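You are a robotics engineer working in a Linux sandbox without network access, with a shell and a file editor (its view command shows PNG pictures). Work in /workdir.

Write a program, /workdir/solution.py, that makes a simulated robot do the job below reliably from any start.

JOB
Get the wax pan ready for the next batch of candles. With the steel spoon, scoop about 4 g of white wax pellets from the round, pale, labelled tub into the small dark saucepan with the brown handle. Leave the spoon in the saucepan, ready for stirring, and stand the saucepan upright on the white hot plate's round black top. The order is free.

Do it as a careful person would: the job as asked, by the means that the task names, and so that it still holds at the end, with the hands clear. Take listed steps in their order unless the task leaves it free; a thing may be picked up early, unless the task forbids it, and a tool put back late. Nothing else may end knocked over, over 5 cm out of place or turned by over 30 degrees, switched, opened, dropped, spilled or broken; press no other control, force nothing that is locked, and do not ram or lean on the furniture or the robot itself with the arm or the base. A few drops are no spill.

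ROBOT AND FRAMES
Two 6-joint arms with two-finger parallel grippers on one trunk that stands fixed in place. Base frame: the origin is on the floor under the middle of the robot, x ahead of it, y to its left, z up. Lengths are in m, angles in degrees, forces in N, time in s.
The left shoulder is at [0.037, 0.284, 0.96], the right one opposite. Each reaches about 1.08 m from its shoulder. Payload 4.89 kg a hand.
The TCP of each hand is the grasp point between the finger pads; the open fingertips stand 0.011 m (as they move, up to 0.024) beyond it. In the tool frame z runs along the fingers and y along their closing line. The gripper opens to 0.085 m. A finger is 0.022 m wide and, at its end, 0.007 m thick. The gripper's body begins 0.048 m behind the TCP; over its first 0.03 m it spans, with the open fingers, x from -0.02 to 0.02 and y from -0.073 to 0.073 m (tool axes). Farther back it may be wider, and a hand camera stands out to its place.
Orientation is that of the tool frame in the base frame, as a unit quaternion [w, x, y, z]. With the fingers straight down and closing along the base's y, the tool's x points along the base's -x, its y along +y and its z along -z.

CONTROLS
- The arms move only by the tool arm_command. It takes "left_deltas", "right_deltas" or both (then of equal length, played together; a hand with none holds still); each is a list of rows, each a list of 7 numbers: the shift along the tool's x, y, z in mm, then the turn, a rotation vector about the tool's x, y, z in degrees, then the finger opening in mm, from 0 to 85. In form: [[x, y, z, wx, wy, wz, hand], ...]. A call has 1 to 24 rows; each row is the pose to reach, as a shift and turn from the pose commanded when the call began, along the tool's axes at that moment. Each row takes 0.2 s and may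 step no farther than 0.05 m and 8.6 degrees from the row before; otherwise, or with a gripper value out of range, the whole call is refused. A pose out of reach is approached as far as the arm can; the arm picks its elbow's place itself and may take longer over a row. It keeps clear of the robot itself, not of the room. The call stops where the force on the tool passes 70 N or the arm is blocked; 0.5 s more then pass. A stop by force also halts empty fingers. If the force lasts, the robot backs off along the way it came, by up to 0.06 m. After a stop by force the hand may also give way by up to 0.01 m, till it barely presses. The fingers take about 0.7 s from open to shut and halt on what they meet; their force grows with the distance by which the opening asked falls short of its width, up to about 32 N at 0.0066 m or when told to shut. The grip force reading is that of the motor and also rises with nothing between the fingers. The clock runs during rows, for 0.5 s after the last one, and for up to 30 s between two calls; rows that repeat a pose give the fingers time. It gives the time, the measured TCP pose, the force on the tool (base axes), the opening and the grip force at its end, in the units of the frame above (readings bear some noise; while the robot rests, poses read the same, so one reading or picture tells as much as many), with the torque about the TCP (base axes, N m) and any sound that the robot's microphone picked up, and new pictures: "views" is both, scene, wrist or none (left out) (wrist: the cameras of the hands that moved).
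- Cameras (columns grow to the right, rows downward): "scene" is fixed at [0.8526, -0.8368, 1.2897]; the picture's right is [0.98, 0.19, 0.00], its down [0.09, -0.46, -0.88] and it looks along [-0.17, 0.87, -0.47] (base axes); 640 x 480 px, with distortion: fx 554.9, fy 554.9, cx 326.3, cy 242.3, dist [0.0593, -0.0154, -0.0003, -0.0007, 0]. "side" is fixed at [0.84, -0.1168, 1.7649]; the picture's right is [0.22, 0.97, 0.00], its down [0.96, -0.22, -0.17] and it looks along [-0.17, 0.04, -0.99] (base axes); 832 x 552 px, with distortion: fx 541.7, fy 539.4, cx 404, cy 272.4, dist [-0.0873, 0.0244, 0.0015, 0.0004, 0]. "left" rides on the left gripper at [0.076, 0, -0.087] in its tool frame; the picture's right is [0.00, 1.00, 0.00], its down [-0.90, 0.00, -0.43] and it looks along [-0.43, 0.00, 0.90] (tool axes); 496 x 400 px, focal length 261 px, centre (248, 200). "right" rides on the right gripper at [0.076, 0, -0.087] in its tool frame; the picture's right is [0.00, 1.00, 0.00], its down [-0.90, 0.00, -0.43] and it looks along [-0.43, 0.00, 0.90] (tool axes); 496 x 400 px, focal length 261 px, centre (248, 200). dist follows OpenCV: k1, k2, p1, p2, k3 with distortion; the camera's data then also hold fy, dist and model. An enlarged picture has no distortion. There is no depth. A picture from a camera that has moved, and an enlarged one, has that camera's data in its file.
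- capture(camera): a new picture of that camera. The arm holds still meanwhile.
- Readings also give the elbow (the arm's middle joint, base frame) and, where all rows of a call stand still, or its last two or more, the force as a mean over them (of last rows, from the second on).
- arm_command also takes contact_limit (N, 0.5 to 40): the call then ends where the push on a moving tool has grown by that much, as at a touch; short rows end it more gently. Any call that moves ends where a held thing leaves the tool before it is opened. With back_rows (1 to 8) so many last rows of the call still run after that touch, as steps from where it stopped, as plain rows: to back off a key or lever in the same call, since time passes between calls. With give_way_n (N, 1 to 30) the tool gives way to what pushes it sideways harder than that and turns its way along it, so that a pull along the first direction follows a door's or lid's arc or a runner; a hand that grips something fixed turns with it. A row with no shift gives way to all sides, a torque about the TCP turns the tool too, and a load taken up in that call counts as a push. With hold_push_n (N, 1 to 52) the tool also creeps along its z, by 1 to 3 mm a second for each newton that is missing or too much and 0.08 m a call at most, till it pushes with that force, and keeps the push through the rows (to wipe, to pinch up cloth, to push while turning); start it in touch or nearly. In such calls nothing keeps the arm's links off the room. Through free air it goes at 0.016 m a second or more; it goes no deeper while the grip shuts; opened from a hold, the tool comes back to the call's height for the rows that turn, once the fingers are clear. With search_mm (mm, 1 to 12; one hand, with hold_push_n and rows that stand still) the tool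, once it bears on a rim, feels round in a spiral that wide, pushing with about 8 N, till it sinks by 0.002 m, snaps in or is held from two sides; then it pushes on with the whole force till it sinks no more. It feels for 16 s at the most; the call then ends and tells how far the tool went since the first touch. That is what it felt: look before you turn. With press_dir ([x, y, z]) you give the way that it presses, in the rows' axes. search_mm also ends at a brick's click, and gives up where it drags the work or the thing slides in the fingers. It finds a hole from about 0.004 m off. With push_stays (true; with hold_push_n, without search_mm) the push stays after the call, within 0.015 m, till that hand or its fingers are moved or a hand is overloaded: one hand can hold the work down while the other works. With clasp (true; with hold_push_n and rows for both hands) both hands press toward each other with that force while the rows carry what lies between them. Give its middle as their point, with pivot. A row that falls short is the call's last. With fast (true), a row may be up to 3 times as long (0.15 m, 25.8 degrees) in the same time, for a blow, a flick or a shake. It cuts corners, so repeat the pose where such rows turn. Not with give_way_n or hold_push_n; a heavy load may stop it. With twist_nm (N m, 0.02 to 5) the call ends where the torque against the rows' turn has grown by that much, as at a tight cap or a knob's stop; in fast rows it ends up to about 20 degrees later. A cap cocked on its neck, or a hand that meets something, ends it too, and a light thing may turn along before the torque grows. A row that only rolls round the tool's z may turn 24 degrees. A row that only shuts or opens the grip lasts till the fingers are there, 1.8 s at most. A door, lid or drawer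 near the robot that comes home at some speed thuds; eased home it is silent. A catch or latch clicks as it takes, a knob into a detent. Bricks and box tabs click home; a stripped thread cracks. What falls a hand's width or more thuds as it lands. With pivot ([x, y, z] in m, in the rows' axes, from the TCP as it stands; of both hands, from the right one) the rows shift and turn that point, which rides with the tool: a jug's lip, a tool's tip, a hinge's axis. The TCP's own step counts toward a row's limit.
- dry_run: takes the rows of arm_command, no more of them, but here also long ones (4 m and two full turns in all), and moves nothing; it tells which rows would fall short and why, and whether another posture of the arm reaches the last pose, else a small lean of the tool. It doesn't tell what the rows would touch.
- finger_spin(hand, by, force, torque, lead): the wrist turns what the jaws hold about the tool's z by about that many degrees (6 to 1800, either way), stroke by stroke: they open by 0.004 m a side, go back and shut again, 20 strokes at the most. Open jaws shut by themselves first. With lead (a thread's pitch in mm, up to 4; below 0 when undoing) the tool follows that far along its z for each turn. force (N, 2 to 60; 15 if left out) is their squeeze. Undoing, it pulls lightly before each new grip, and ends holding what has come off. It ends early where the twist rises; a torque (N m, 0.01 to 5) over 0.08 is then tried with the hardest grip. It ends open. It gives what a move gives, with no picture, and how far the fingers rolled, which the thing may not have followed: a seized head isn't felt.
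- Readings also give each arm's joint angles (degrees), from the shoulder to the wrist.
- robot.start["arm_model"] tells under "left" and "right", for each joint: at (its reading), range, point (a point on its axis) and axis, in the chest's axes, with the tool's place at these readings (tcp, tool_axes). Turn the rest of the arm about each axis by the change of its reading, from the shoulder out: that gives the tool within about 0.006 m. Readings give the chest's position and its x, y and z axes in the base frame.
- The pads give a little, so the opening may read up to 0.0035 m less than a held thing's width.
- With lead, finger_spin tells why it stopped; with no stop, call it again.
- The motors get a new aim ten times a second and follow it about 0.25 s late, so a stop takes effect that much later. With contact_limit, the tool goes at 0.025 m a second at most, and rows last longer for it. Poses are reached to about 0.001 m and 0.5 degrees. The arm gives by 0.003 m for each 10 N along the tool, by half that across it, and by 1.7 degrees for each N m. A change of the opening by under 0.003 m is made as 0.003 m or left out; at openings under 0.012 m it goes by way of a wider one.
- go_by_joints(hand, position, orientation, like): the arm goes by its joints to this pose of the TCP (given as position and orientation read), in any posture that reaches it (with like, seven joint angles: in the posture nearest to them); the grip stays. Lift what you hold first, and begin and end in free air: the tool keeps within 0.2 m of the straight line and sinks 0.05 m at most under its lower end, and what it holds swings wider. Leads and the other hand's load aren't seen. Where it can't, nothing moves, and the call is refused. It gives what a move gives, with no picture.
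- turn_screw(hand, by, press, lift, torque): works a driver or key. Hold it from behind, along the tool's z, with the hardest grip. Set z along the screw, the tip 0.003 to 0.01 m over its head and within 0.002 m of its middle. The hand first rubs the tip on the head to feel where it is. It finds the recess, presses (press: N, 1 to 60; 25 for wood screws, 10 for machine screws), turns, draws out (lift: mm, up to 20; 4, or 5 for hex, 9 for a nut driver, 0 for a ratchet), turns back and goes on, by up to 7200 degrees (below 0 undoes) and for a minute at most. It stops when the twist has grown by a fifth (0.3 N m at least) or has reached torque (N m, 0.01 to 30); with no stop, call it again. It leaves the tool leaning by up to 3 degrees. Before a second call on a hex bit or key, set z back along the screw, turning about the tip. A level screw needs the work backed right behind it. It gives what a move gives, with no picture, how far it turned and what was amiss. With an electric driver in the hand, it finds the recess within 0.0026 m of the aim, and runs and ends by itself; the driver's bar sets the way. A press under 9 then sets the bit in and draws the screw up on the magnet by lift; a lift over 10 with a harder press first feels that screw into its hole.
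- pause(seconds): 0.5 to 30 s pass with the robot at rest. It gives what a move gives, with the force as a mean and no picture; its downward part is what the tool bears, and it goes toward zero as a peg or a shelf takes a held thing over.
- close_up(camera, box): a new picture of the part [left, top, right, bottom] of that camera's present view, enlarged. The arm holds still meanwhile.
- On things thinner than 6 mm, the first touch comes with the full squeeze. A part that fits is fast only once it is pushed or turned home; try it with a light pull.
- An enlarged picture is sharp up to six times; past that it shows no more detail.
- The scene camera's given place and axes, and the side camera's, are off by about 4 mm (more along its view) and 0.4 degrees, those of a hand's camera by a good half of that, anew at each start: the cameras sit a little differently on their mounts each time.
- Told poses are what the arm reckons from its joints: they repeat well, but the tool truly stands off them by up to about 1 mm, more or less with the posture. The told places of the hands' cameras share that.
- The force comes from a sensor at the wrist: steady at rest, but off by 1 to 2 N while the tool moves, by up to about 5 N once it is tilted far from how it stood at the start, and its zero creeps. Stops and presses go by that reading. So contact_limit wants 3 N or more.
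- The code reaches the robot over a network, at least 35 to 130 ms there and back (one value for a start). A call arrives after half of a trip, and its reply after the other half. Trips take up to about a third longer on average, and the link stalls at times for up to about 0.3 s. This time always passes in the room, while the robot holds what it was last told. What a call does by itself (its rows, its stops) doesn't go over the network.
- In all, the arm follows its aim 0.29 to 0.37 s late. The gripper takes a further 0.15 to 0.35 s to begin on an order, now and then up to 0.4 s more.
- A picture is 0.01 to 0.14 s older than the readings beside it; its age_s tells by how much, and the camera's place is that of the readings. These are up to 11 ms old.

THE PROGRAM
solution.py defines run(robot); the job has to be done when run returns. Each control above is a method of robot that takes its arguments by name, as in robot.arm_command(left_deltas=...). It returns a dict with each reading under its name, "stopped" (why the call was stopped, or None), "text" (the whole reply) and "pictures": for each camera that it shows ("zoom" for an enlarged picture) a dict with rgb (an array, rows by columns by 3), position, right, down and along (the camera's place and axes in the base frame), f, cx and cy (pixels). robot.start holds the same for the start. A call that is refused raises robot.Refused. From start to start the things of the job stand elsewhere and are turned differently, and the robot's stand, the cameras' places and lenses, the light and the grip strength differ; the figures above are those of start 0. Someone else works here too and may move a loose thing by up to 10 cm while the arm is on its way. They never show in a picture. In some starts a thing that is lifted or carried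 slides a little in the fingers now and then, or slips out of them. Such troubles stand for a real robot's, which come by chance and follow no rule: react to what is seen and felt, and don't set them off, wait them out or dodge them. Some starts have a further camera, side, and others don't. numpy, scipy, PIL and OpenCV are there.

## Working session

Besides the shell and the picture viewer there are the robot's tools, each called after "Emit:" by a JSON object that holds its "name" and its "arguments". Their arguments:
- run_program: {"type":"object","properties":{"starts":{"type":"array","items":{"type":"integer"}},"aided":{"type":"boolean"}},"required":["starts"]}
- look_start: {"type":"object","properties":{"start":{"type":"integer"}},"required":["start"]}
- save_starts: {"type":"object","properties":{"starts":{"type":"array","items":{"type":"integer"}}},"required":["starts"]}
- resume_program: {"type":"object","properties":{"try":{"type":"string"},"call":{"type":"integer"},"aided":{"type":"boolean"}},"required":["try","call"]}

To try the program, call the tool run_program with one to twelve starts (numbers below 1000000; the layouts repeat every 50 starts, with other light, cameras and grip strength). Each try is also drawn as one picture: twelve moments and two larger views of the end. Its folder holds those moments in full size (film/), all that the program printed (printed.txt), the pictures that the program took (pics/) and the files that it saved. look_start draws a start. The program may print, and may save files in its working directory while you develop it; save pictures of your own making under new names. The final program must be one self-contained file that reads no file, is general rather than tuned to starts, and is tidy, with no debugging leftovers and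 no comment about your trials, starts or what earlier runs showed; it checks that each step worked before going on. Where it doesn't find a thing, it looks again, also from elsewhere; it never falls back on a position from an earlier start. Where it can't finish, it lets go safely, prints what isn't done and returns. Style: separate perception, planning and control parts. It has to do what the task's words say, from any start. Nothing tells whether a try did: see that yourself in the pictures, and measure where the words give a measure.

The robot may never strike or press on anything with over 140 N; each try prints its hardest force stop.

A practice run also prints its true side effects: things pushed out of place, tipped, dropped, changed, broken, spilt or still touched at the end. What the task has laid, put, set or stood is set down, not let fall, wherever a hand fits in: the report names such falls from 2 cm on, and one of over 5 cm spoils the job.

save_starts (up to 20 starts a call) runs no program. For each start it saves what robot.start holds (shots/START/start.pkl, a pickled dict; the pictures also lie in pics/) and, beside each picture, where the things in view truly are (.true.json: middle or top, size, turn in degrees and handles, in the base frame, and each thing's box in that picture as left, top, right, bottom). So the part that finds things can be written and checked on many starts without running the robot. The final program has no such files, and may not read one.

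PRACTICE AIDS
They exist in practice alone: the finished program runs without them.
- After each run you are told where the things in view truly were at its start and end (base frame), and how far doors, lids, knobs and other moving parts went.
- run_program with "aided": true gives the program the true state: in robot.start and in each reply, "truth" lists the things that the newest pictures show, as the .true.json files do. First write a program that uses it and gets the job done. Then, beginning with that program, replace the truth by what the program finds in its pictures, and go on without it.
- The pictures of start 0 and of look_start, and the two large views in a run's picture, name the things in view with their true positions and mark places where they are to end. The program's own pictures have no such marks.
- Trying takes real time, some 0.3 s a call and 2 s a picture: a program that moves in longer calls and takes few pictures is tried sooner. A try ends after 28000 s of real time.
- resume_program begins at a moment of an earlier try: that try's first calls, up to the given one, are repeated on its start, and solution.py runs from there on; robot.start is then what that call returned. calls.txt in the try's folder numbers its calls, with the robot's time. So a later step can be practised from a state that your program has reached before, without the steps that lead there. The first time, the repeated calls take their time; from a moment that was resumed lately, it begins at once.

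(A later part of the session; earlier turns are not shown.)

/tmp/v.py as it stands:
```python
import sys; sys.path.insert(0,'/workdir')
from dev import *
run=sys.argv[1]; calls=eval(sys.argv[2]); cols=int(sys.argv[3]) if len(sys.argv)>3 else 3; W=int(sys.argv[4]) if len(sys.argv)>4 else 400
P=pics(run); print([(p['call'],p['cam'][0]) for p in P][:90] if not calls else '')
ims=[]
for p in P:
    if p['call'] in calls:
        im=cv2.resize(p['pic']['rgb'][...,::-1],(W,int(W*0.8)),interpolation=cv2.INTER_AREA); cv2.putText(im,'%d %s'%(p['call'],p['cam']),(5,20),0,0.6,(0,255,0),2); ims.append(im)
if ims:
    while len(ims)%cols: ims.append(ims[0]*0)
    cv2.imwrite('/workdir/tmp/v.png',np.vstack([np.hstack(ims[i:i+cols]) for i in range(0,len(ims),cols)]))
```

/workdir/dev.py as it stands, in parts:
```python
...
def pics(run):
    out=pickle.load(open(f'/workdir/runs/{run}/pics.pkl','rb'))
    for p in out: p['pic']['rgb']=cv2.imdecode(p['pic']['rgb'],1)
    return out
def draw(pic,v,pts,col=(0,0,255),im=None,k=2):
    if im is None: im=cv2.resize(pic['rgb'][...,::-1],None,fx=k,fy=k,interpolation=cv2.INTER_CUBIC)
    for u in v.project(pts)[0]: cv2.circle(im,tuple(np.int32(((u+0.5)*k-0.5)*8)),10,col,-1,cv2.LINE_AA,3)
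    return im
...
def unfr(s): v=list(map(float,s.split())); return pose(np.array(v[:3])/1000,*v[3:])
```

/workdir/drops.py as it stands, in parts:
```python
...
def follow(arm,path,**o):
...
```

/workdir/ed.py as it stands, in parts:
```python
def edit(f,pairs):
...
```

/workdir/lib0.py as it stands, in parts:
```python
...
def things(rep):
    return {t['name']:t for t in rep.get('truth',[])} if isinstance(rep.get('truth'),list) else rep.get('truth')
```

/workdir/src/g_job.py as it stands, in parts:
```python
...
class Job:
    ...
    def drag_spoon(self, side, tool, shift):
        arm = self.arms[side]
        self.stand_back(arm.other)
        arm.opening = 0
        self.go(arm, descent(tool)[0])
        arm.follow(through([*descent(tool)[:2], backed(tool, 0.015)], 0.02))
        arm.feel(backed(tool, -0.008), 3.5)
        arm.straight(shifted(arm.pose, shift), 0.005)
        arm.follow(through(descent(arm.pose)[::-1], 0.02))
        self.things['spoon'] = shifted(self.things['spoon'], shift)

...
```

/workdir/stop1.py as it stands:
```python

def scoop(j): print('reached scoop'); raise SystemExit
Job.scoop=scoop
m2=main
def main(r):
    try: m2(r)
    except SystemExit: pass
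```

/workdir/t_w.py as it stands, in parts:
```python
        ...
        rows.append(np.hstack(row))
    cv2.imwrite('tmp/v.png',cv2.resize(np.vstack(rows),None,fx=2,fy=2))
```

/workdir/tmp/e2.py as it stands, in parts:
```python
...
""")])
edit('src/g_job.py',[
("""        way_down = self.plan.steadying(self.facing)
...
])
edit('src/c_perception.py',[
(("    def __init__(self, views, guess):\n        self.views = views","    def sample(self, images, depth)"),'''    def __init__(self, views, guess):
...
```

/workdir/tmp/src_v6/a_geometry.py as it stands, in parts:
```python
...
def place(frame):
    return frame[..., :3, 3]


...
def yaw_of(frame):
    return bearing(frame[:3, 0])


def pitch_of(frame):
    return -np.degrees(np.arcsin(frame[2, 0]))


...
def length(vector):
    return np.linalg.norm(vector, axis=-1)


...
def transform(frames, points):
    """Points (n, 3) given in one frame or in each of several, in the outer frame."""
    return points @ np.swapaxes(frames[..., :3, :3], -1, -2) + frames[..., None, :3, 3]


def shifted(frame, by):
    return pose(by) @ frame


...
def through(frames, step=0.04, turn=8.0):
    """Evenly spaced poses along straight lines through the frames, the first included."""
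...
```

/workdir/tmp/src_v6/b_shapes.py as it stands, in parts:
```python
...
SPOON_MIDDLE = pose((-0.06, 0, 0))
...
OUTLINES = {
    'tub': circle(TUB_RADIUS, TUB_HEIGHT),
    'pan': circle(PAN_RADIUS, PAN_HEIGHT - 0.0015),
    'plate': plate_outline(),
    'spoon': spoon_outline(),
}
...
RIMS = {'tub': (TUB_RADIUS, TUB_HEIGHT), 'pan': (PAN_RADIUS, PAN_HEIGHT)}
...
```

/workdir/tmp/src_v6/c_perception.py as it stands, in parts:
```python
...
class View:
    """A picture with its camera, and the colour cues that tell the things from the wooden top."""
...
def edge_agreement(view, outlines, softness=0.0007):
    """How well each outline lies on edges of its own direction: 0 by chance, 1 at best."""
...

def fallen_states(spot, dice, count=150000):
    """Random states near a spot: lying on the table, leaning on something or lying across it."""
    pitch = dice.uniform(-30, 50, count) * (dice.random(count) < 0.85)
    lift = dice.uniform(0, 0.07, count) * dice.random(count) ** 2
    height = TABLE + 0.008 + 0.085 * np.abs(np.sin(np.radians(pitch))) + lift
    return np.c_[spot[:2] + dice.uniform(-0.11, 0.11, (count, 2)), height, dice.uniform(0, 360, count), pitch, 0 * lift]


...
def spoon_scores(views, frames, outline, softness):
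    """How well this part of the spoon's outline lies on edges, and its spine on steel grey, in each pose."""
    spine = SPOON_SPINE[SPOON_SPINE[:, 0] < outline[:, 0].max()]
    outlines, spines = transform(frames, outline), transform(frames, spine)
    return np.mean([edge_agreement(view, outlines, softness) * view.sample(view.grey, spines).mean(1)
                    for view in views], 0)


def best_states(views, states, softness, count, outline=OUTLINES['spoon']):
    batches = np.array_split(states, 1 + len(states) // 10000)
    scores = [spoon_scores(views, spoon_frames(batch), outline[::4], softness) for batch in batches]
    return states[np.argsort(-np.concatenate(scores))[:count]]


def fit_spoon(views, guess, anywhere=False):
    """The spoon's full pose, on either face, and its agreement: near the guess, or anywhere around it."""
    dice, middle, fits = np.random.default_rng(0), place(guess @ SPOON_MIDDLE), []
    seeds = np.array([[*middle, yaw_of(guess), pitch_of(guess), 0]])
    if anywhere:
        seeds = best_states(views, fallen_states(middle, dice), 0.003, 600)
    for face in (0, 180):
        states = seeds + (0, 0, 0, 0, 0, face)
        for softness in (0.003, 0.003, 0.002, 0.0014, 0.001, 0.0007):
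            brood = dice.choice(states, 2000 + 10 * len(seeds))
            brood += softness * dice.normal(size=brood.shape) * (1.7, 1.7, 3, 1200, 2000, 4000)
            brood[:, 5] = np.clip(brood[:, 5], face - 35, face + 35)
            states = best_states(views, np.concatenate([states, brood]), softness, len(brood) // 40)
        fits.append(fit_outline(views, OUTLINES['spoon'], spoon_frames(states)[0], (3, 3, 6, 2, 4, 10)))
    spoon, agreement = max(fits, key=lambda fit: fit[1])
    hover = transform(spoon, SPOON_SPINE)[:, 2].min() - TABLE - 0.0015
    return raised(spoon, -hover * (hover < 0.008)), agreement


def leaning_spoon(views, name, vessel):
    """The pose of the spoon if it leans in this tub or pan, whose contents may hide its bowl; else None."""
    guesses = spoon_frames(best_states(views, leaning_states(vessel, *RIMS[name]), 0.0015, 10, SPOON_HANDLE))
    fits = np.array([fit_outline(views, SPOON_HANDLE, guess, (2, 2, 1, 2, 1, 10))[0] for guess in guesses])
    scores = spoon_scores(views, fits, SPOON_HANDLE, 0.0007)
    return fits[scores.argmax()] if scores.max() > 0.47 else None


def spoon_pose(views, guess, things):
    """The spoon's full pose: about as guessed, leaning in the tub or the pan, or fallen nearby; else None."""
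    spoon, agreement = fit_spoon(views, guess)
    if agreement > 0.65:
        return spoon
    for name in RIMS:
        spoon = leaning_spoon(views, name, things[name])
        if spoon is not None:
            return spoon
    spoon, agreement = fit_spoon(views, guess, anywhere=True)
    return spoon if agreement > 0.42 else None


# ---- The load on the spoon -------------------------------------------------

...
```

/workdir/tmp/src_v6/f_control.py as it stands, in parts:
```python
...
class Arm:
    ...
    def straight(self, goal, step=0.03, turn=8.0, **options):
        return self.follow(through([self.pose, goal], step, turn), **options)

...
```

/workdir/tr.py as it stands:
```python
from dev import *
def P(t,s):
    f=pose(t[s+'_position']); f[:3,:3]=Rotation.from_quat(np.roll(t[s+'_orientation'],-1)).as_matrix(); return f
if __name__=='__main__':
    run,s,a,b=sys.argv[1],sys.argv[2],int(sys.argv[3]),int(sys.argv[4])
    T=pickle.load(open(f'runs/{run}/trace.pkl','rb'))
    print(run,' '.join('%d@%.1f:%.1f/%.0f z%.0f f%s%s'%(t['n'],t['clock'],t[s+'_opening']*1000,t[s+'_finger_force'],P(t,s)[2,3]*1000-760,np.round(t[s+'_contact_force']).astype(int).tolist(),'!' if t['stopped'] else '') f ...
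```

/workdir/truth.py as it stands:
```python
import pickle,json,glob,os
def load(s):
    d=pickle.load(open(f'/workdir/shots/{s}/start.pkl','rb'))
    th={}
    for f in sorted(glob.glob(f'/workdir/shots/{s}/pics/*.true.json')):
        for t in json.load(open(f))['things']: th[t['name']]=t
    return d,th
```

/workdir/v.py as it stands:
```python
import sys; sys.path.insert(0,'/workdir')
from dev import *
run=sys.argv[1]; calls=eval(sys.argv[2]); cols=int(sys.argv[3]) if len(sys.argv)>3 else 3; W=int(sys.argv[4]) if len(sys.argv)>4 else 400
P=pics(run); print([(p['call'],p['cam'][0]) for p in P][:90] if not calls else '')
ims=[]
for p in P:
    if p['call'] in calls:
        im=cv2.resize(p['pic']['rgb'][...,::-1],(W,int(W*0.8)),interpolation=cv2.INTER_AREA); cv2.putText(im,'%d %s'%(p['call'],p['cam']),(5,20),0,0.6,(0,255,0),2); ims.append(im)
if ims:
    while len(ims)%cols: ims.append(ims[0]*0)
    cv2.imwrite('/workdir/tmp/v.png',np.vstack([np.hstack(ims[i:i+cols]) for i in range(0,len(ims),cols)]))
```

Emit:
{"name": "resume_program", "arguments": {"try": "035_start34", "call": 72, "aided": true}}

```text
start 34: the program ran to its end; ended at 282 s after 60 calls; force stops 0; side effects: none; picture: runs/036_start34/film.png
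truly, at the start (base frame, m): steel spoon middle [0.883, -0.034, 0.769], turned -85.0 degrees; wax pellet tub middle [0.768, -0.073, 0.798], turned -109.0 degrees; wax pan middle [0.704, 0.452, 0.793], turned 94.0 degrees; hot plate ring top [0.939, 0.127, 0.826], turned -85.0 degrees; hot plate knob middle [0.854, 0.091, 0.792], turned to 0.0 degrees (shut 0.0, open 240.0)
truly, at the end (base frame, m): steel spoon middle [0.829, -0.032, 0.77], turned -75.0 degrees; wax pellet tub middle [0.768, -0.073, 0.798], turned -109.0 degrees; wax pan middle [0.704, 0.452, 0.793], turned 94.0 degrees; hot plate ring top [0.939, 0.127, 0.826], turned -85.0 degrees; hot plate knob middle [0.854, 0.091, 0.792], turned to -0.0 degrees (shut 0.0, open 240.0); hot plate middle [0.934, 0.128, 0.794], turned -83.0 degrees; wax-filled foil mould middle [0.97, -0.072, 0.767], turned 98.0 degrees; foil mould middle [1.005, -0.051, 0.767], turned 133.0 degrees; foil mould middle [1.016, -0.003, 0.767], turned 150.0 degrees; square felt mat middle [0.943, 0.13, 0.761], its own corners [[0.842, 0.215, 0.761], [0.86, 0.029, 0.761], [1.041, 0.046, 0.761], [1.024, 0.232, 0.761]], 100% lying open; foil mould middle [1.031, -0.095, 0.767], turned -64.0 degrees; foil mould middle [1.05, -0.027, 0.767], turned -130.0 degrees; foil mould middle [1.062, -0.067, 0.767], turned -82.0 degrees; foil mould middle [1.077, -0.105, 0.767], turned 60.0 degrees; foil mould middle [1.118, -0.053, 0.768], turned 15.0 degrees; foil mould middle [0.987, -0.259, 0.767], turned 63.0 degrees
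truly, parts that move: hot plate knob turns from 0 (shut) to 240 (open) degrees: 0 at the start, 0 to 0 on the way, -0 at the end
Stopping: found no way to get hold of the spoon.
Not done: the pellets in the pan; the spoon in the pan; the pan on the hot plate.
```

```bash
cd /workdir && cut -c1-150 runs/036_start34/log.txt | grep -v "find tub\|find pan"; python tr.py 036_start34 right 20 60 | cut -c1-1200;  python v.py 036_start34 "[]"
```

```text
[0 t=0 r=312] survey
  find plate 937.0 128.8 760.0 -15.7 0.0 0.0 best agree 0.97 true 939.0 127.0 760.0 0.0 0.0 0.0
  find spoon 835.5 -92.8 771.5 -82.2 0.0 0.0 best agree 0.45 true 811.5 28.7 771.5 102.0 0.0 0.0
[10 t=164 r=375] locate_spoon
  SPOON 837.0 -94.3 771.4 -79.4 -7.2 -150.1 agree 0.36 () ([1.0, -6.0, -4.0], 175)
  LEAN tub None 0.10
  LEAN pan None 0.00
  SPOON 812.3 28.2 763.8 102.2 1.7 -179.3 agree 0.61 () ([1.0, -0.0, -1.0], 175)
[16 t=193 r=454] drag_spoon right
  feel True [-0.3, 0.1, 10.0]
[21 t=220 r=523] locate_spoon
  SPOON 811.3 28.7 762.6 103.1 5.2 -178.9 agree 0.69 () ([-0.0, 1.0, 1.0], 175)
[27 t=226 r=542] drag_spoon right
  feel True [-0.0, -0.2, 8.7]
[32 t=239 r=580] locate_spoon
  SPOON 811.8 28.1 762.3 103.8 4.5 -176.1 agree 0.69 () ([0.0, 1.0, 0.0], 175)
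[38 t=244 r=596] drag_spoon right
  feel True [-0.5, -0.1, 9.4]
[43 t=257 r=632] locate_spoon
  SPOON 811.8 27.6 763.3 105.1 2.4 -178.0 agree 0.69 () ([-1.0, 1.0, -1.0], 175)
[49 t=263 r=652] drag_spoon right
  feel True [0.3, -0.1, 9.2]
[54 t=277 r=687] locate_spoon
  SPOON 814.5 27.4 762.1 105.1 4.0 179.7 agree 0.51 () ([1.0, 2.0, -1.0], 175)
  LEAN tub None 0.07
  LEAN pan None 0.00
  SPOON 1025.2 73.9 769.1 5.2 9.5 -31.0 agree 0.60 () ([137.0, 99.0, 6.0], 175)
STUCK found no way to get hold of the spoon [('run', 1799), ('work', 1343), ('take_spoon', 1484), ('needed', 1317)]
[60 t=281 r=712] let_go
036_start34 20@219.2:0.0/34 z29 f[0, 0, 0] 21@220.8:0.0/34 z119 f[0, 0, -1] 22@223.0:0.0/34 z210 f[0, 0, 0] 24@224.5:0.0/34 z184 f[0, 0, -1] 26@226.2:0.0/34 z180 f[0, 0, 0] 28@231.8:0.0/34 z118 f[0, 0, 0] 29@233.3:0.0/34 z43 f[0, 0, 0] 30@235.3:0.0/32 z28 f[0, 0, 1]! 31@237.6:0.0/34 z29 f[0, 0, 0] 32@239.4:0.0/34 z118 f[0, 0, 0] 33@241.6:0.0/34 z213 f[0, 0, -1] 35@243.1:0.0/34 z185 f[0, 0, -1] 37@244.6:0.0/34 z184 f[-1, 0, 0] 39@250.3:0.0/33 z117 f[0, 0, 0] 40@251.8:0.0/34 z42 f[0, 0, 0] 41@253.7:0.0/32 z28 f[0, 0, 1]! 42@255.9:0.0/34 z29 f[0, 0, 0] 43@257.6:0.0/34 z118 f[0, 0, 0] 44@259.7:0.0/34 z212 f[0, 0, -1] 46@261.4:0.0/33 z185 f[0, 0, -1] 48@263.0:0.0/33 z183 f[0, -1, 0] 50@269.3:0.0/34 z116 f[0, 0, 0] 51@270.9:0.0/34 z41 f[0, 0, 0] 52@272.9:0.0/33 z28 f[0, 0, 0]! 53@275.1:0.0/33 z27 f[0, 0, 0] 54@277.0:0.0/34 z117 f[0, 0, -1] 55@278.3:0.0/34 z226 f[0, 0, -1] 57@279.9:0.0/34 z216 f[0, 0, -1] 59@281.4:0.0/34 z228 f[0, -1, -1]
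[(3, 'l'), (5, 'l'), (8, 'r'), (10, 'r'), (12, 'r'), (14, 'r'), (16, 'r'), (23, 'r'), (25, 'r'), (27, 'r'), (34, 'r'), (36, 'r'), (38, 'r'), (45, 'r'), (47, 'r'), (49, 'r'), (56, 'r'), (58, 'r'), (60, 'r')]
```

```bash
cd /workdir && cat > t.py <<'E'
from dev import *
P=[p for p in pics('036_start34') if p['call'] in (56,58,60)]; ims=[]; V=[View(p['pic']) for p in P]
A,B=unfr('814.5 27.4 762.1 105.1 4.0 179.7'),unfr('1025.2 73.9 769.1 5.2 9.5 -31.0')
for p,v in zip(P,V):
    im=draw(p['pic'],v,transform(A,OUTLINES['spoon'])[::3]); ims.append(cv2.resize(draw(p['pic'],v,transform(B,OUTLINES['spoon'])[::3],(0,255,0),im)[:520],None,fx=0.65,fy=0.65))
cv2.imwrite('tmp/v.png',np.hstack(ims))
for v in V: print(spoon_scores([v],np.array([A,B]),OUTLINES['spoon'],0.0007),edge_agreement(v,transform(np.array([A,B]),OUTLINES['spoon'])))
E
python t.py
```

```text
[0.61531264 0.09469852] [0.63212615 0.15783085]
[0.14864589 0.09067984] [0.16960251 0.10075538]
[0.62001222 0.09120445] [0.65112583 0.1824089 ]
```

View /workdir/tmp/v.png

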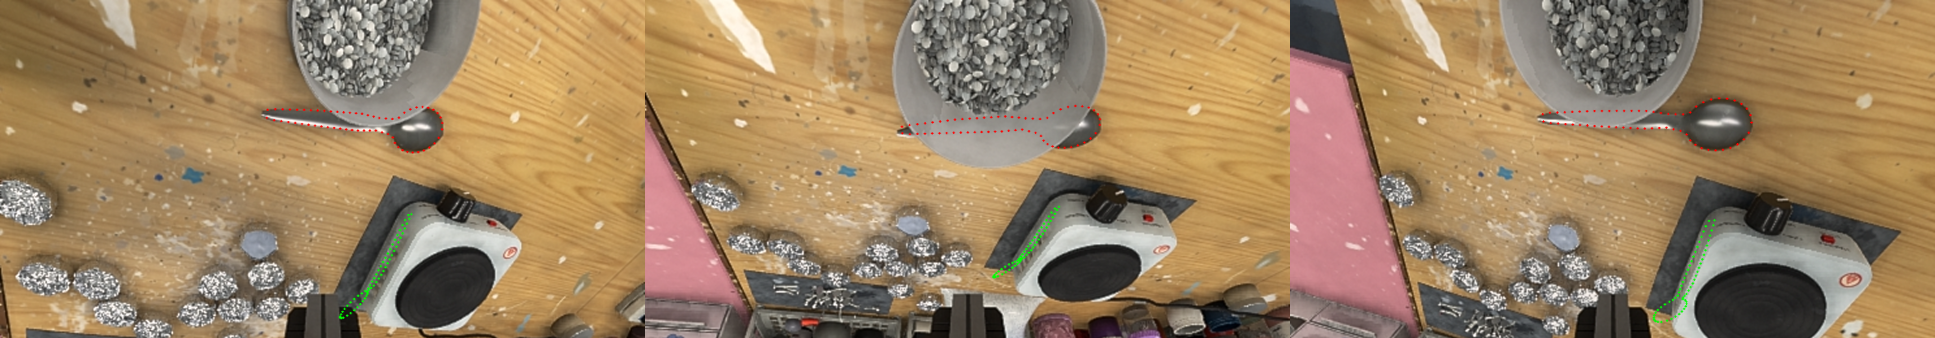

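```bash
cd /workdir && python - <<'E'
from ed import edit
edit('src/c_perception.py',[
('''def fallen_states(spot, dice, count=150000):
    """Random states near a spot: lying on the table, leaning on something or lying across it."""
''','''def fallen_states(spot, count=150000):
    """Random states near a spot: lying on the table, leaning on something or lying across it."""
    dice = np.random.default_rng(0)
'''),
(("def fit_spoon(views","    for face in (0, 180):"),'''def fit_spoon(views, seeds):
    """The spoon's full pose, on either face, near one of these states, and its agreement."""
    dice, fits = np.random.default_rng(0), []
'''),
(("    spoon, agreement = fit_spoon(views, guess)\n","# ---- The load on"),'''    middle = place(guess @ SPOON_MIDDLE)
    near = fit_spoon(views, np.array([[*middle, yaw_of(guess), pitch_of(guess), 0]]))
    if near[1] > 0.65:
        return near[0]
    for name in RIMS:
        spoon = leaning_spoon(views, name, things[name])
        if spoon is not None:
            return spoon
    states = fallen_states(middle)
    states = states[length(states[:, :2] - things['plate'][:2, 3]) > 0.1]
    spoon, agreement = max(near, fit_spoon(views, best_states(views, states, 0.003, 600)), key=lambda fit: fit[1])
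    return spoon if agreement > 0.42 else None


''')])
edit('src/g_job.py',[("arm.straight(shifted(arm.pose, shift), 0.005)","arm.follow([arm.pose] * 5 + list(through([arm.pose, shifted(arm.pose, shift)], 0.004)), hold_push_n=5)")])
E
sh build.sh stop1.py
```

```text
2 CRASH ^^^^^^
  File "scipy/spatial/transform/_rotation.pyx", line 1128, in scipy.spatial.transform._rotation.Rotation.from_matrix
ValueError: Expected `matrix` to have shape (3, 3) or (N, 3, 3), got (1, 3)

     16 9 
```

Emit:
{"name": "resume_program", "arguments": {"try": "035_start34", "call": 72, "aided": true}}

```text
start 34: the program ran to its end; ended at 193 s after 16 calls; force stops 0; side effects: none; picture: runs/037_start34/film.png
truly, at the start (base frame, m): steel spoon middle [0.883, -0.034, 0.769], turned -85.0 degrees; wax pellet tub middle [0.768, -0.073, 0.798], turned -109.0 degrees; wax pan middle [0.704, 0.452, 0.793], turned 94.0 degrees; hot plate ring top [0.939, 0.127, 0.826], turned -85.0 degrees; hot plate knob middle [0.854, 0.091, 0.792], turned to 0.0 degrees (shut 0.0, open 240.0)
truly, at the end (base frame, m): steel spoon middle [0.824, -0.03, 0.77], turned -78.0 degrees; wax pellet tub middle [0.768, -0.073, 0.798], turned -109.0 degrees; wax pan middle [0.704, 0.452, 0.793], turned 94.0 degrees; hot plate ring top [0.939, 0.127, 0.826], turned -85.0 degrees; hot plate knob middle [0.854, 0.091, 0.792], turned to -0.0 degrees (shut 0.0, open 240.0); hot plate middle [0.934, 0.128, 0.794], turned -83.0 degrees; wax-filled foil mould middle [0.97, -0.072, 0.767], turned 98.0 degrees; square felt mat middle [0.943, 0.13, 0.761], its own corners [[0.842, 0.215, 0.761], [0.86, 0.029, 0.761], [1.041, 0.046, 0.761], [1.024, 0.232, 0.761]], 100% lying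 open; foil mould middle [1.005, -0.051, 0.767], turned 133.0 degrees; foil mould middle [1.016, -0.003, 0.767], turned 150.0 degrees; foil mould middle [1.031, -0.095, 0.767], turned -64.0 degrees; foil mould middle [1.05, -0.027, 0.767], turned -130.0 degrees; foil mould middle [1.062, -0.067, 0.767], turned -82.0 degrees; foil mould middle [1.077, -0.105, 0.767], turned 60.0 degrees; foil mould middle [0.987, -0.259, 0.767], turned 63.0 degrees; foil mould middle [1.118, -0.053, 0.768], turned 15.0 degrees
truly, parts that move: hot plate knob turns from 0 (shut) to 240 (open) degrees: 0 at the start, 0 to 0 on the way, -0 at the end
Stopping: found no way to get hold of the spoon.
Not done: the pellets in the pan; the spoon in the pan; the pan on the hot plate.
```

```bash
cd /workdir && cut -c1-150 runs/037_start34/log.txt | grep -v "find tub\|find pan\|LEAN"
```

```text
[0 t=0 r=5] survey
  find plate 936.9 128.8 760.0 -15.8 0.0 0.0 best agree 0.98 true 939.0 127.0 760.0 0.0 0.0 0.0
  find spoon 809.9 31.9 771.5 106.1 0.0 0.0 best agree 0.78 true 811.5 28.7 771.5 102.0 0.0 0.0
[10 t=164 r=73] locate_spoon
  SPOON 811.7 29.2 762.2 102.2 4.2 -179.7 agree 0.40 () ([0.0, 1.0, -0.0], 175)
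  SPOON 896.1 7.0 883.4 -82.3 -34.9 157.7 agree 0.56 () ([67.0, 87.0, 81.0], 175)
STUCK found no way to get hold of the spoon [('run', 1800), ('work', 1344), ('take_spoon', 1485), ('needed', 1318)]
[16 t=192 r=141] let_go
```

```bash
cd /workdir; wc -l src/*.py; cat build.sh; cat stop1.py; cat src/c_perception.py
```

```text
  123 src/a_geometry.py
   95 src/b_shapes.py
  439 src/c_perception.py
   74 src/d_reach.py
  473 src/e_planning.py
  103 src/f_control.py
  507 src/g_job.py
 1814 total
cd /workdir; cat src/[a-g]_*.py devrun.py "$@" > solution.py; python smoke.py 2 3

def scoop(j): print('reached scoop'); raise SystemExit
Job.scoop=scoop
m2=main
def main(r):
    try: m2(r)
    except SystemExit: pass
# =============================================================================
# Perception
# =============================================================================

MAP_STEP = 0.002
MAP = np.stack(np.meshgrid(np.arange(0.42, 1.16, MAP_STEP), np.arange(-0.6, 0.66, MAP_STEP), TABLE,
                           indexing='ij'), -1)[:, :, 0]


def ramp(value, zero, one):
    return np.clip((value - zero) / (one - zero), 0, 1)


def blur(image, sigma):
    return cv2.GaussianBlur(image, (0, 0), sigma)


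class View:
    """A picture with its camera, and the colour cues that tell the things from the wooden top."""

    def __init__(self, picture, on_hand=True, offset=0.0):
        self.eye = np.array(picture['position'], float) + offset
        self.axes = np.array([picture['right'], picture['down'], picture['along']], float)
        self.focal = np.array([picture['f'], picture.get('fy', picture['f'])])
        self.centre = np.array([picture['cx'], picture['cy']]) - 0.5
        self.lens = picture.get('dist')
        self.on_hand = on_hand
        rgb = np.float32(picture['rgb']) + 8
        red, green, blue = np.moveaxis(np.log(blur(rgb, 0.7)), -1, 0)
        self.warmth = red - blue
        self.grey = ramp(self.warmth, 0.34, 0.12)
        self.brown = ramp(red - green - 0.6 * (green - blue), 0.08, 0.22)
        self.wood = (1 - self.grey) * (1 - self.brown)
        brightness = rgb.mean(-1)
        on_wood = brightness[self.wood > 0.8]
        self.light = brightness / np.float32(np.median(on_wood) if on_wood.size > 5000 else 160)

    def project(self, points):
        """Pixels of points in the base frame, and whether the picture shows them."""
        x, y, depth = np.moveaxis((points - self.eye) @ self.axes.T, -1, 0)
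        x, y = x / np.maximum(depth, 0.01), y / np.maximum(depth, 0.01)
        square = x * x + y * y
        shown = (depth > 0.01) & (square < 2) & ((y < FINGER_LINE) | (not self.on_hand))
        if self.lens is not None:
            k1, k2, p1, p2, k3 = self.lens
            gain = 1 + square * (k1 + square * (k2 + square * k3))
            x, y = (x * gain + 2 * p1 * x * y + p2 * (square + 2 * x * x),
                    y * gain + p1 * (square + 2 * y * y) + 2 * p2 * x * y)
        pixels = self.centre + self.focal * np.stack([x, y], -1)
        inside = (pixels > 1) & (pixels < np.array(self.light.shape[::-1]) - 2)
        return pixels, shown & inside.all(-1)

    def within(self, frame):
        """The same view, for points that are given in this frame."""
        view = copy(self)
        view.eye, view.axes = (self.eye - place(frame)) @ frame[:3, :3], self.axes @ frame[:3, :3]
        return view

    def pixel_size(self, point):
        return abs((point - self.eye) @ self.axes[2]) / self.focal[0]

    def sample(self, image, points, hidden=0.0):
        """An image's values at a 2-d array of points."""
        pixels, shown = self.project(points)
        values = read_pixels(image, pixels)
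        values[~shown] = hidden
        return values


def read_pixels(image, pixels):
    return cv2.remap(image, np.float32(pixels), None, cv2.INTER_LINEAR, borderMode=cv2.BORDER_REPLICATE)


# ---- Rough search over the whole table -------------------------------------

def ring_mean(view, image, height, inner, outer, hidden=0.0):
    """For each place of the map, an image's mean over a ring around it at this height."""
    span = np.arange(-round(outer / MAP_STEP), round(outer / MAP_STEP) + 1) * MAP_STEP
    radius = np.hypot(span[:, None], span)
    ring = np.float32((radius >= inner) & (radius <= outer))
    return cv2.filter2D(view.sample(image, MAP + height * UP, hidden), -1, ring / ring.sum())


def roughness(view):
    shade = np.log(view.light)
    scale = max(1.0, 0.003 / view.pixel_size(view.eye + view.axes[2] * (view.eye[2] - TABLE)))
    return blur(np.abs(blur(shade, 0.4 * scale) - blur(shade, 1.5 * scale)), scale)


def stands_free(view):
    return ramp(ring_mean(view, view.wood, MELT_HEIGHT, 0.072, 0.082, hidden=0.5), 0, 0.5)


def plate_likeness(view):
    black = ring_mean(view, view.grey * ramp(view.light, 0.65, 0.45), PLATE_HEIGHT, 0, 0.05)
    white = ring_mean(view, view.grey * ramp(view.light, 0.7, 1.0), PLATE_HEIGHT - 0.006, 0.06, 0.066)
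    return black * white, None


def tub_likeness(view):
    grains = view.grey * ramp(roughness(view), 0.015, 0.04) * ramp(blur(view.light, 2), 0.45, 0.65)
    bed = ring_mean(view, grains, BED_HEIGHT, 0, 0.036)
    mouth = ring_mean(view, view.grey * ramp(view.light, 0.35, 0.55), TUB_HEIGHT, 0, 0.052)
    return bed * ramp(mouth, 0.7, 1) * stands_free(view), None


def turned_means(cues, patches, step):
    """Best product, over all yaws, of each cue's mean on its patch (a polygon), and that yaw."""
    best, best_yaw = np.zeros(MAP.shape[:2]), np.zeros(MAP.shape[:2])
    for yaw in range(0, 360, step):
        score = 1.0
        for cue, patch in zip(cues, patches):
            kernel = np.zeros((161, 161), np.float32)
            corners = transform(pose(yaw=yaw), patch)[:, 1::-1] / MAP_STEP + 80
            cv2.fillPoly(kernel, [np.int32(np.round(corners))], 1)
            score = score * cv2.filter2D(cue, -1, kernel / kernel.sum())
        best_yaw[score > best] = yaw
        best = np.maximum(best, score)
    return best, best_yaw


def strip(x0, x1, y0, y1):
    return np.array([(x0, y0, 0), (x1, y0, 0), (x1, y1, 0), (x0, y1, 0)])


def pan_likeness(view):
    melt = ring_mean(view, view.grey * ramp(view.light, 0.7, 1.0), MELT_HEIGHT, 0, 0.03)
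    wall = ring_mean(view, ramp(view.light, 0.85, 0.6), MELT_HEIGHT, 0.042, 0.056)
    level = MAP + handle_point(0.11)[2] * UP
    brown, other = view.sample(view.brown, level, 0.5), 1 - view.sample(view.brown, level)
    patches = [strip(0.075, 0.145, *across) for across in ((-0.005, 0.005), (0.016, 0.024), (-0.024, -0.016))]
    handle, yaws = turned_means([brown, other, other], patches, 6)
    return ramp(melt, 0.3, 0.8) * ramp(wall, 0, 0.2) * ramp(handle, 0.15, 0.65) * stands_free(view), yaws


def spoon_likeness(view):
    level = MAP + place(SPOON_LIE)
    steel, wood = view.sample(view.grey, level), view.sample(view.wood, level, hidden=0.5)
    patches = [spoon_outline(-0.025) * 0.9, strip(-0.125, -0.025, -0.003, 0.003),
               strip(-0.12, -0.03, 0.012, 0.018), strip(-0.12, -0.03, -0.018, -0.012)]
    return turned_means([steel, steel, wood, wood], patches, 3)


LIKENESS = {'tub': tub_likeness, 'pan': pan_likeness, 'plate': plate_likeness, 'spoon': spoon_likeness}


def candidates(name, view):
    """The few likeliest poses of a thing in a view, best first."""
    score, yaws = LIKENESS[name](view)
    score = blur(score, 1)
    for _ in range(3):
        peak = np.unravel_index(score.argmax(), score.shape)
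        if score[peak] < 0.4:
            return
        spot = pose(MAP[peak], 0 if yaws is None else yaws[peak])
        yield score[peak], spot @ SPOON_LIE if name == 'spoon' else spot
        score[length(MAP - MAP[peak]) < 0.02] = 0


def table_outline(views):
    """A convex outline of the part of the table top that the views show."""
    wood = np.max([view.sample(view.wood, MAP) for view in views], 0) > 0.7
    patches, _ = ndimage.label(ndimage.binary_opening(wood, iterations=3))
    largest = np.bincount(patches[patches > 0], minlength=1).argmax()
    return cv2.convexHull(np.float32(MAP[patches == largest][:, :2]))


# ---- Exact fit of an outline to the edges in pictures ----------------------

FREEDOM = {'tub': (24, 24, 0, 0, 0, 0), 'pan': (18, 18, 0, 0, 0, 0), 'plate': (18, 18, 0, 0, 0, 0),
           'spoon': (12, 12, 0.5, 4, 0, 15)}
LEAST_AGREEMENT = {'tub': 0.3, 'pan': 0.45, 'plate': 0.45, 'spoon': 0.45}


def nudged(frame, change):
    """The frame after a small shift (mm) and yaw, pitch and roll about its own place."""
    level = pose(place(frame), yaw_of(frame))
    return level @ pose(change[:3] / 1000, *change[3:]) @ inverse(level) @ frame


def edge_profiles(view, image, points, reach):
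    """Edge strength across an outline at each of its points, out to reach (pixels) either way."""
    pixels, shown = view.project(points)
    along = unit(np.roll(pixels, -1, 0) - np.roll(pixels, 1, 0))
    across = along[:, ::-1] * (-1, 1)
    offsets = np.arange(-np.ceil(reach), np.ceil(reach) + 0.1, 0.5)
    lines = pixels[:, None] + offsets[:, None] * across[:, None]
    profile = np.mean([read_pixels(image, lines + k * along[:, None]) for k in (-1.5, 0, 1.5)], 0)
    return across, offsets, 2 * length(np.gradient(profile, axis=1)) * shown[:, None]


def edge_image(view):
    return blur(np.dstack([np.log(view.light), 1.5 * view.warmth]), 0.7)


def edge_agreement(view, outlines, softness=0.0007):
    """How well each outline lies on edges of its own direction: 0 by chance, 1 at best."""
    sigma = max(0.6, softness / view.pixel_size(outlines[:, 0].mean(0)))
    dy, dx = np.gradient(blur(edge_image(view), sigma) * np.float32(sigma), axis=(0, 1))
    flow = np.dstack([dot(dx, dx) - dot(dy, dy), 2 * dot(dx, dy)])
    flow /= (dot(dx, dx) + dot(dy, dy) + 0.04 ** 2)[..., None]
    pixels, shown = view.project(outlines)
    tx, ty = np.moveaxis(np.roll(pixels, -1, 1) - np.roll(pixels, 1, 1), -1, 0)
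    straight, slanted = np.moveaxis(read_pixels(flow, pixels), -1, 0)
    match = shown * (straight * (ty * ty - tx * tx) - slanted * 2 * tx * ty) / (tx * tx + ty * ty + 1e-9)
    return match.sum(1) / np.maximum(shown.sum(1), 0.55 * shown.shape[1])


def best_shift(views, points, reach):
    """The shift, up to reach (mm, per axis), with which an outline agrees best with the views."""
    shifts = np.array(list(product(*[np.linspace(-r, r, 2 * int(r / 1.5) + 1) / 1000 for r in reach])))
    return shifts[sum(edge_agreement(view, points + shifts[:, None]) for view in views).argmax()]


def nearest_edges(view, image, points, tolerance):
    """For each outline point: the way across it, how far the nearest clear edge is, and if there is one."""
    across, offsets, strength = edge_profiles(view, image, points, 2.5 * tolerance)
    before, here, after = strength[:, :-2], strength[:, 1:-1], strength[:, 2:]
    peaks = (here >= before) & (here > after) & (here > 0.03)
    merit = peaks * np.sqrt(here) * np.exp(-0.5 * (offsets[1:-1] / (1.5 * tolerance)) ** 2)
    pick = np.arange(len(points)), merit.argmax(1)
    curve = np.minimum(before[pick] - 2 * here[pick] + after[pick], -1e-6)
    between = np.clip(0.25 * (before[pick] - after[pick]) / curve, -0.25, 0.25)
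    return across, offsets[1:-1][pick[1]] + between, merit[pick] > 0


def fit_outline(views, outline, guess, freedom):
    """Fit a pose to the views' edges. Returns it and how well its outline agrees with them.

    freedom tells how far the guess may be off: x, y, z (mm), yaw, pitch, roll.
    """
    freedom = np.array(freedom, float)
    frame = shifted(guess, best_shift(views, transform(guess, outline), freedom[:3]))
    images = [edge_image(view) for view in views]
    total = np.zeros(6)
    for tolerance_mm in (2.5, 2, 1.5, 1.2, 1, 0.7, 0.5, 0.4, 0.4):
        points = transform(frame, outline)
        moved = [transform(nudged(frame, 0.01 * step), outline) for step in np.diag(freedom)]
        normal, pull = np.eye(6), -total
        for view, image in zip(views, images):
            tolerance = max(1.2, tolerance_mm / 1000 / view.pixel_size(points.mean(0)))
            across, miss, found = nearest_edges(view, image, points, tolerance)
            pixels = view.project(points)[0]
            slope = np.stack([dot(view.project(m)[0] - pixels, across) for m in moved], -1) / 0.01 / tolerance
            weight = found / (1 + (miss / tolerance) ** 2) ** 2
            normal = normal + slope.T @ (slope * weight[:, None])
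            pull = pull + slope.T @ (weight * miss / tolerance)
        step = np.linalg.solve(normal, pull)
        frame, total = nudged(frame, step * freedom), total + step
    return frame, np.mean([edge_agreement(view, transform(frame[None], outline)) for view in views])


def mount_offset(picture, gap):
    """How far a hand's camera sits from its told place (tool axes), going by its view of the open fingers."""
    in_tool = dict(picture, position=place(CAMERA), right=CAMERA_AXES[0], down=CAMERA_AXES[1], along=CAMERA_AXES[2])
    pads, agreement = fit_outline([View(in_tool, on_hand=False)], pad_outline(gap), pose(), (8, 8, 12, 0, 0, 0))
    return -place(pads) if agreement > 0.5 else np.zeros(3)


def turned_to_handle(view, pan):
    """The pan's pose with x along its brown handle, or None where that doesn't show."""
    yaws = np.arange(0, 360.0)
    spokes = np.array([handle_point(radius) for radius in np.linspace(0.075, 0.145, 15)])
    points = place(pan) + heading(yaws)[:, None] * spokes[:, :1] + spokes[:, 2:] * UP
    brown = ndimage.uniform_filter1d(view.sample(view.brown, points).mean(1), 7, mode='wrap')
    if brown.max() < 0.2:
        return None
    near = (np.abs(wrap(yaws - brown.argmax())) < 12) * np.maximum(brown - brown.max() / 3, 0)
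    return pose(place(pan), bearing(near @ heading(yaws)))


def fit_standing(name, view, guess):
    """The exact pose of a thing that stands about at the guess, and its agreement; (None, 0) if it doesn't."""
    if name == 'plate':
        guess = pose(place(guess), bearing(place(guess) - view.eye))
    frame, agreement = fit_outline([view], OUTLINES[name], guess, FREEDOM[name])
    if agreement < LEAST_AGREEMENT[name]:
        return None, 0.0
    return pose((*frame[:2, 3], guess[2, 3]), yaw_of(frame), pitch_of(guess), roll_of(guess)), agreement


def track(name, view, guess):
    return fit_standing(name, view, guess)[0]


def find(name, views, plate=None):
    """The pose of a thing on the table, or on the hot plate if that is given, from its best view; else None."""
    best, best_merit = None, 0.0
    for height in (0,) if plate is None else (0, PLATE_HEIGHT):
        for view in (view.within(pose(height * UP)) for view in views):
            for likeness, guess in candidates(name, view):
                if plate is not None and (apart(guess, plate) < 0.09) != (height > 0):
                    continue
                frame, agreement = fit_standing(name, view, guess)
                if name == 'pan' and frame is not None:
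                    frame = turned_to_handle(view, frame)
                if frame is not None and likeness * agreement > best_merit:
                    best, best_merit = raised(frame, height), likeness * agreement
    return best


# ---- The spoon in any attitude ---------------------------------------------
# A state is a row of six: the place of the spoon's middle, yaw, pitch and roll.

def spoon_frames(states):
    frames = np.tile(np.eye(4), (len(states), 1, 1))
    frames[:, :3, :3] = Rotation.from_euler('ZYX', states[:, 3:], degrees=True).as_matrix()
    frames[:, :3, 3] = states[:, :3]
    return frames @ inverse(SPOON_MIDDLE)


def fallen_states(spot, count=150000):
    """Random states near a spot: lying on the table, leaning on something or lying across it."""
    dice = np.random.default_rng(0)
    pitch = dice.uniform(-30, 50, count) * (dice.random(count) < 0.85)
    lift = dice.uniform(0, 0.07, count) * dice.random(count) ** 2
    height = TABLE + 0.008 + 0.085 * np.abs(np.sin(np.radians(pitch))) + lift
    return np.c_[spot[:2] + dice.uniform(-0.11, 0.11, (count, 2)), height, dice.uniform(0, 360, count), pitch, 0 * lift]


def leaning_states(vessel, radius, height, count=60000):
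    """Random states with the bowl down in a vessel and the handle on its rim."""
    ranges = (0, -35, 20, -0.015), (360, 35, 50, 0.035)
    side, skew, pitch, inward = np.random.default_rng(0).uniform(*ranges, (count, 4)).T
    along = Rotation.from_euler('ZY', np.c_[side + skew, pitch], degrees=True).apply((1, 0, 0))
    middle = height * UP - radius * heading(side) + inward[:, None] * along
    tip = middle + apart(SPOON_MIDDLE, SPOON_TIP) * along
    rests = (length(tip[:, :2]) < radius) & (tip[:, 2] > 0) & (tip[:, 2] < height - 0.04)
    return np.c_[place(vessel) + middle, side + skew, pitch, 0 * pitch][rests]


def spoon_scores(views, frames, outline, softness):
    """How well this part of the spoon's outline lies on edges, and its spine on steel grey, in each pose."""
    spine = SPOON_SPINE[SPOON_SPINE[:, 0] < outline[:, 0].max()]
    outlines, spines = transform(frames, outline), transform(frames, spine)
    return np.mean([edge_agreement(view, outlines, softness) * view.sample(view.grey, spines).mean(1)
                    for view in views], 0)


def best_states(views, states, softness, count, outline=OUTLINES['spoon']):
    batches = np.array_split(states, 1 + len(states) // 10000)
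    scores = [spoon_scores(views, spoon_frames(batch), outline[::4], softness) for batch in batches]
    return states[np.argsort(-np.concatenate(scores))[:count]]


def fit_spoon(views, seeds):
    """The spoon's full pose, on either face, near one of these states, and its agreement."""
    dice, fits = np.random.default_rng(0), []
    for face in (0, 180):
        states = seeds + (0, 0, 0, 0, 0, face)
        for softness in (0.003, 0.003, 0.002, 0.0014, 0.001, 0.0007):
            brood = dice.choice(states, 2000 + 10 * len(seeds))
            brood += softness * dice.normal(size=brood.shape) * (1.7, 1.7, 3, 1200, 2000, 4000)
            brood[:, 5] = np.clip(brood[:, 5], face - 35, face + 35)
            states = best_states(views, np.concatenate([states, brood]), softness, len(brood) // 40)
        fits.append(fit_outline(views, OUTLINES['spoon'], spoon_frames(states)[0], (3, 3, 6, 2, 4, 10)))
    spoon, agreement = max(fits, key=lambda fit: fit[1])
    hover = transform(spoon, SPOON_SPINE)[:, 2].min() - TABLE - 0.0015
    return raised(spoon, -hover * (hover < 0.008)), agreement


def leaning_spoon(views, name, vessel):
    """The pose of the spoon if it leans in this tub or pan, whose contents may hide its bowl; else None."""
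    guesses = spoon_frames(best_states(views, leaning_states(vessel, *RIMS[name]), 0.0015, 10, SPOON_HANDLE))
    fits = np.array([fit_outline(views, SPOON_HANDLE, guess, (2, 2, 1, 2, 1, 10))[0] for guess in guesses])
    scores = spoon_scores(views, fits, SPOON_HANDLE, 0.0007)
    return fits[scores.argmax()] if scores.max() > 0.47 else None


def spoon_pose(views, guess, things):
    """The spoon's full pose: about as guessed, leaning in the tub or the pan, or fallen nearby; else None."""
    middle = place(guess @ SPOON_MIDDLE)
    near = fit_spoon(views, np.array([[*middle, yaw_of(guess), pitch_of(guess), 0]]))
    if near[1] > 0.65:
        return near[0]
    for name in RIMS:
        spoon = leaning_spoon(views, name, things[name])
        if spoon is not None:
            return spoon
    states = fallen_states(middle)
    states = states[length(states[:, :2] - things['plate'][:2, 3]) > 0.1]
    spoon, agreement = max(near, fit_spoon(views, best_states(views, states, 0.003, 600)), key=lambda fit: fit[1])
    return spoon if agreement > 0.42 else None


# ---- The load on the spoon -------------------------------------------------

HEAP_STEP = 0.0004
HEAP = np.stack(np.meshgrid(np.arange(-0.027, 0.032, HEAP_STEP), np.arange(-0.026, 0.026, HEAP_STEP), 0,
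                            indexing='ij'), -1)[:, :, 0]
OUTWARD = length(HEAP[..., :2] / (BOWL_LENGTH / 2, BOWL_WIDTH / 2))  # 1 on the bowl's rim
HEAP[..., 2] = -BOWL_DEPTH * np.maximum(1 - OUTWARD ** 2, 0)
GRAMS_PER_ML = 0.545


class Bowl:
    """The held spoon's bowl, seen closely from several sides."""

    def __init__(self, views, guess):
        self.views = views = [view.within(guess) for view in views]
        self.shades = [blur(np.log(view.light), 0.8) for view in views]
        outline = spoon_outline(-0.07)
        bare = outline[outline[:, 0] < -0.012] - SPOON_PINCH
        guesses = [pose(yaw=yaw) @ pose(SPOON_PINCH) for yaw in (0, -7, 7)]
        fits = [fit_outline(views, bare, frame, (8, 12, 3, 4, 3, 3)) for frame in guesses]
        frame, self.agreement = max(fits, key=lambda fit: fit[1])
        frame = fit_outline(views, outline, frame @ pose(-SPOON_PINCH), (1, 1, 1.4, 1, 2, 2))[0]
        self.frames = [fit_outline([view], spoon_outline(-0.04), frame, (1.4, 1.4, 0, 0, 0, 0))[0] for view in views]
        self.frame = guess @ frame

    def sample(self, images, depth):
        """Each view's image on the surface that lies this high above the bowl."""
        surface = HEAP + np.multiply.outer(depth, UP)
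        return np.array([view.sample(image, transform(frame, surface))
                         for view, frame, image in zip(self.views, self.frames, images)])

    def depth_map(self):
        """For each place of the bowl, the height above it at which the views match best."""
        depths = np.arange(0, 0.024, 0.0005)
        details = [shade - blur(shade, 5) for shade in self.shades]
        layers = [self.sample(details, depth) for depth in depths]
        costs = [blur(layer.var(0), 3) / (blur(np.mean(layer ** 2, 0), 3) + 1e-5) for layer in layers]
        return ndimage.median_filter(depths[np.argmin(costs, 0)], 7)

    def pellets(self, empty, depth):
        """Where the bowl looks white and unlike the empty one, with the gaps filled that its highlights leave."""
        now, before = self.sample(self.shades, depth), empty.sample(empty.shades, depth)
        change = np.maximum(now - ndimage.maximum_filter(before, (1, 5, 5)),
                            ndimage.minimum_filter(before, (1, 5, 5)) - now)
        white = self.sample([view.grey for view in self.views], depth)
        seen = (blur(np.mean(white * ramp(change, 0.05, 0.2), 0), 3) > 0.4) & (OUTWARD < 1.25)
        return cv2.morphologyEx(np.uint8(seen), cv2.MORPH_CLOSE, cv2.getStructuringElement(cv2.MORPH_ELLIPSE, (25, 25)))

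    def grams(self, empty):
        depth = self.depth_map()
        solid = self.pellets(empty, depth) * ramp(OUTWARD, 1.25, 1)
        return GRAMS_PER_ML * 1e6 * HEAP_STEP ** 2 * np.sum(depth * solid)
```

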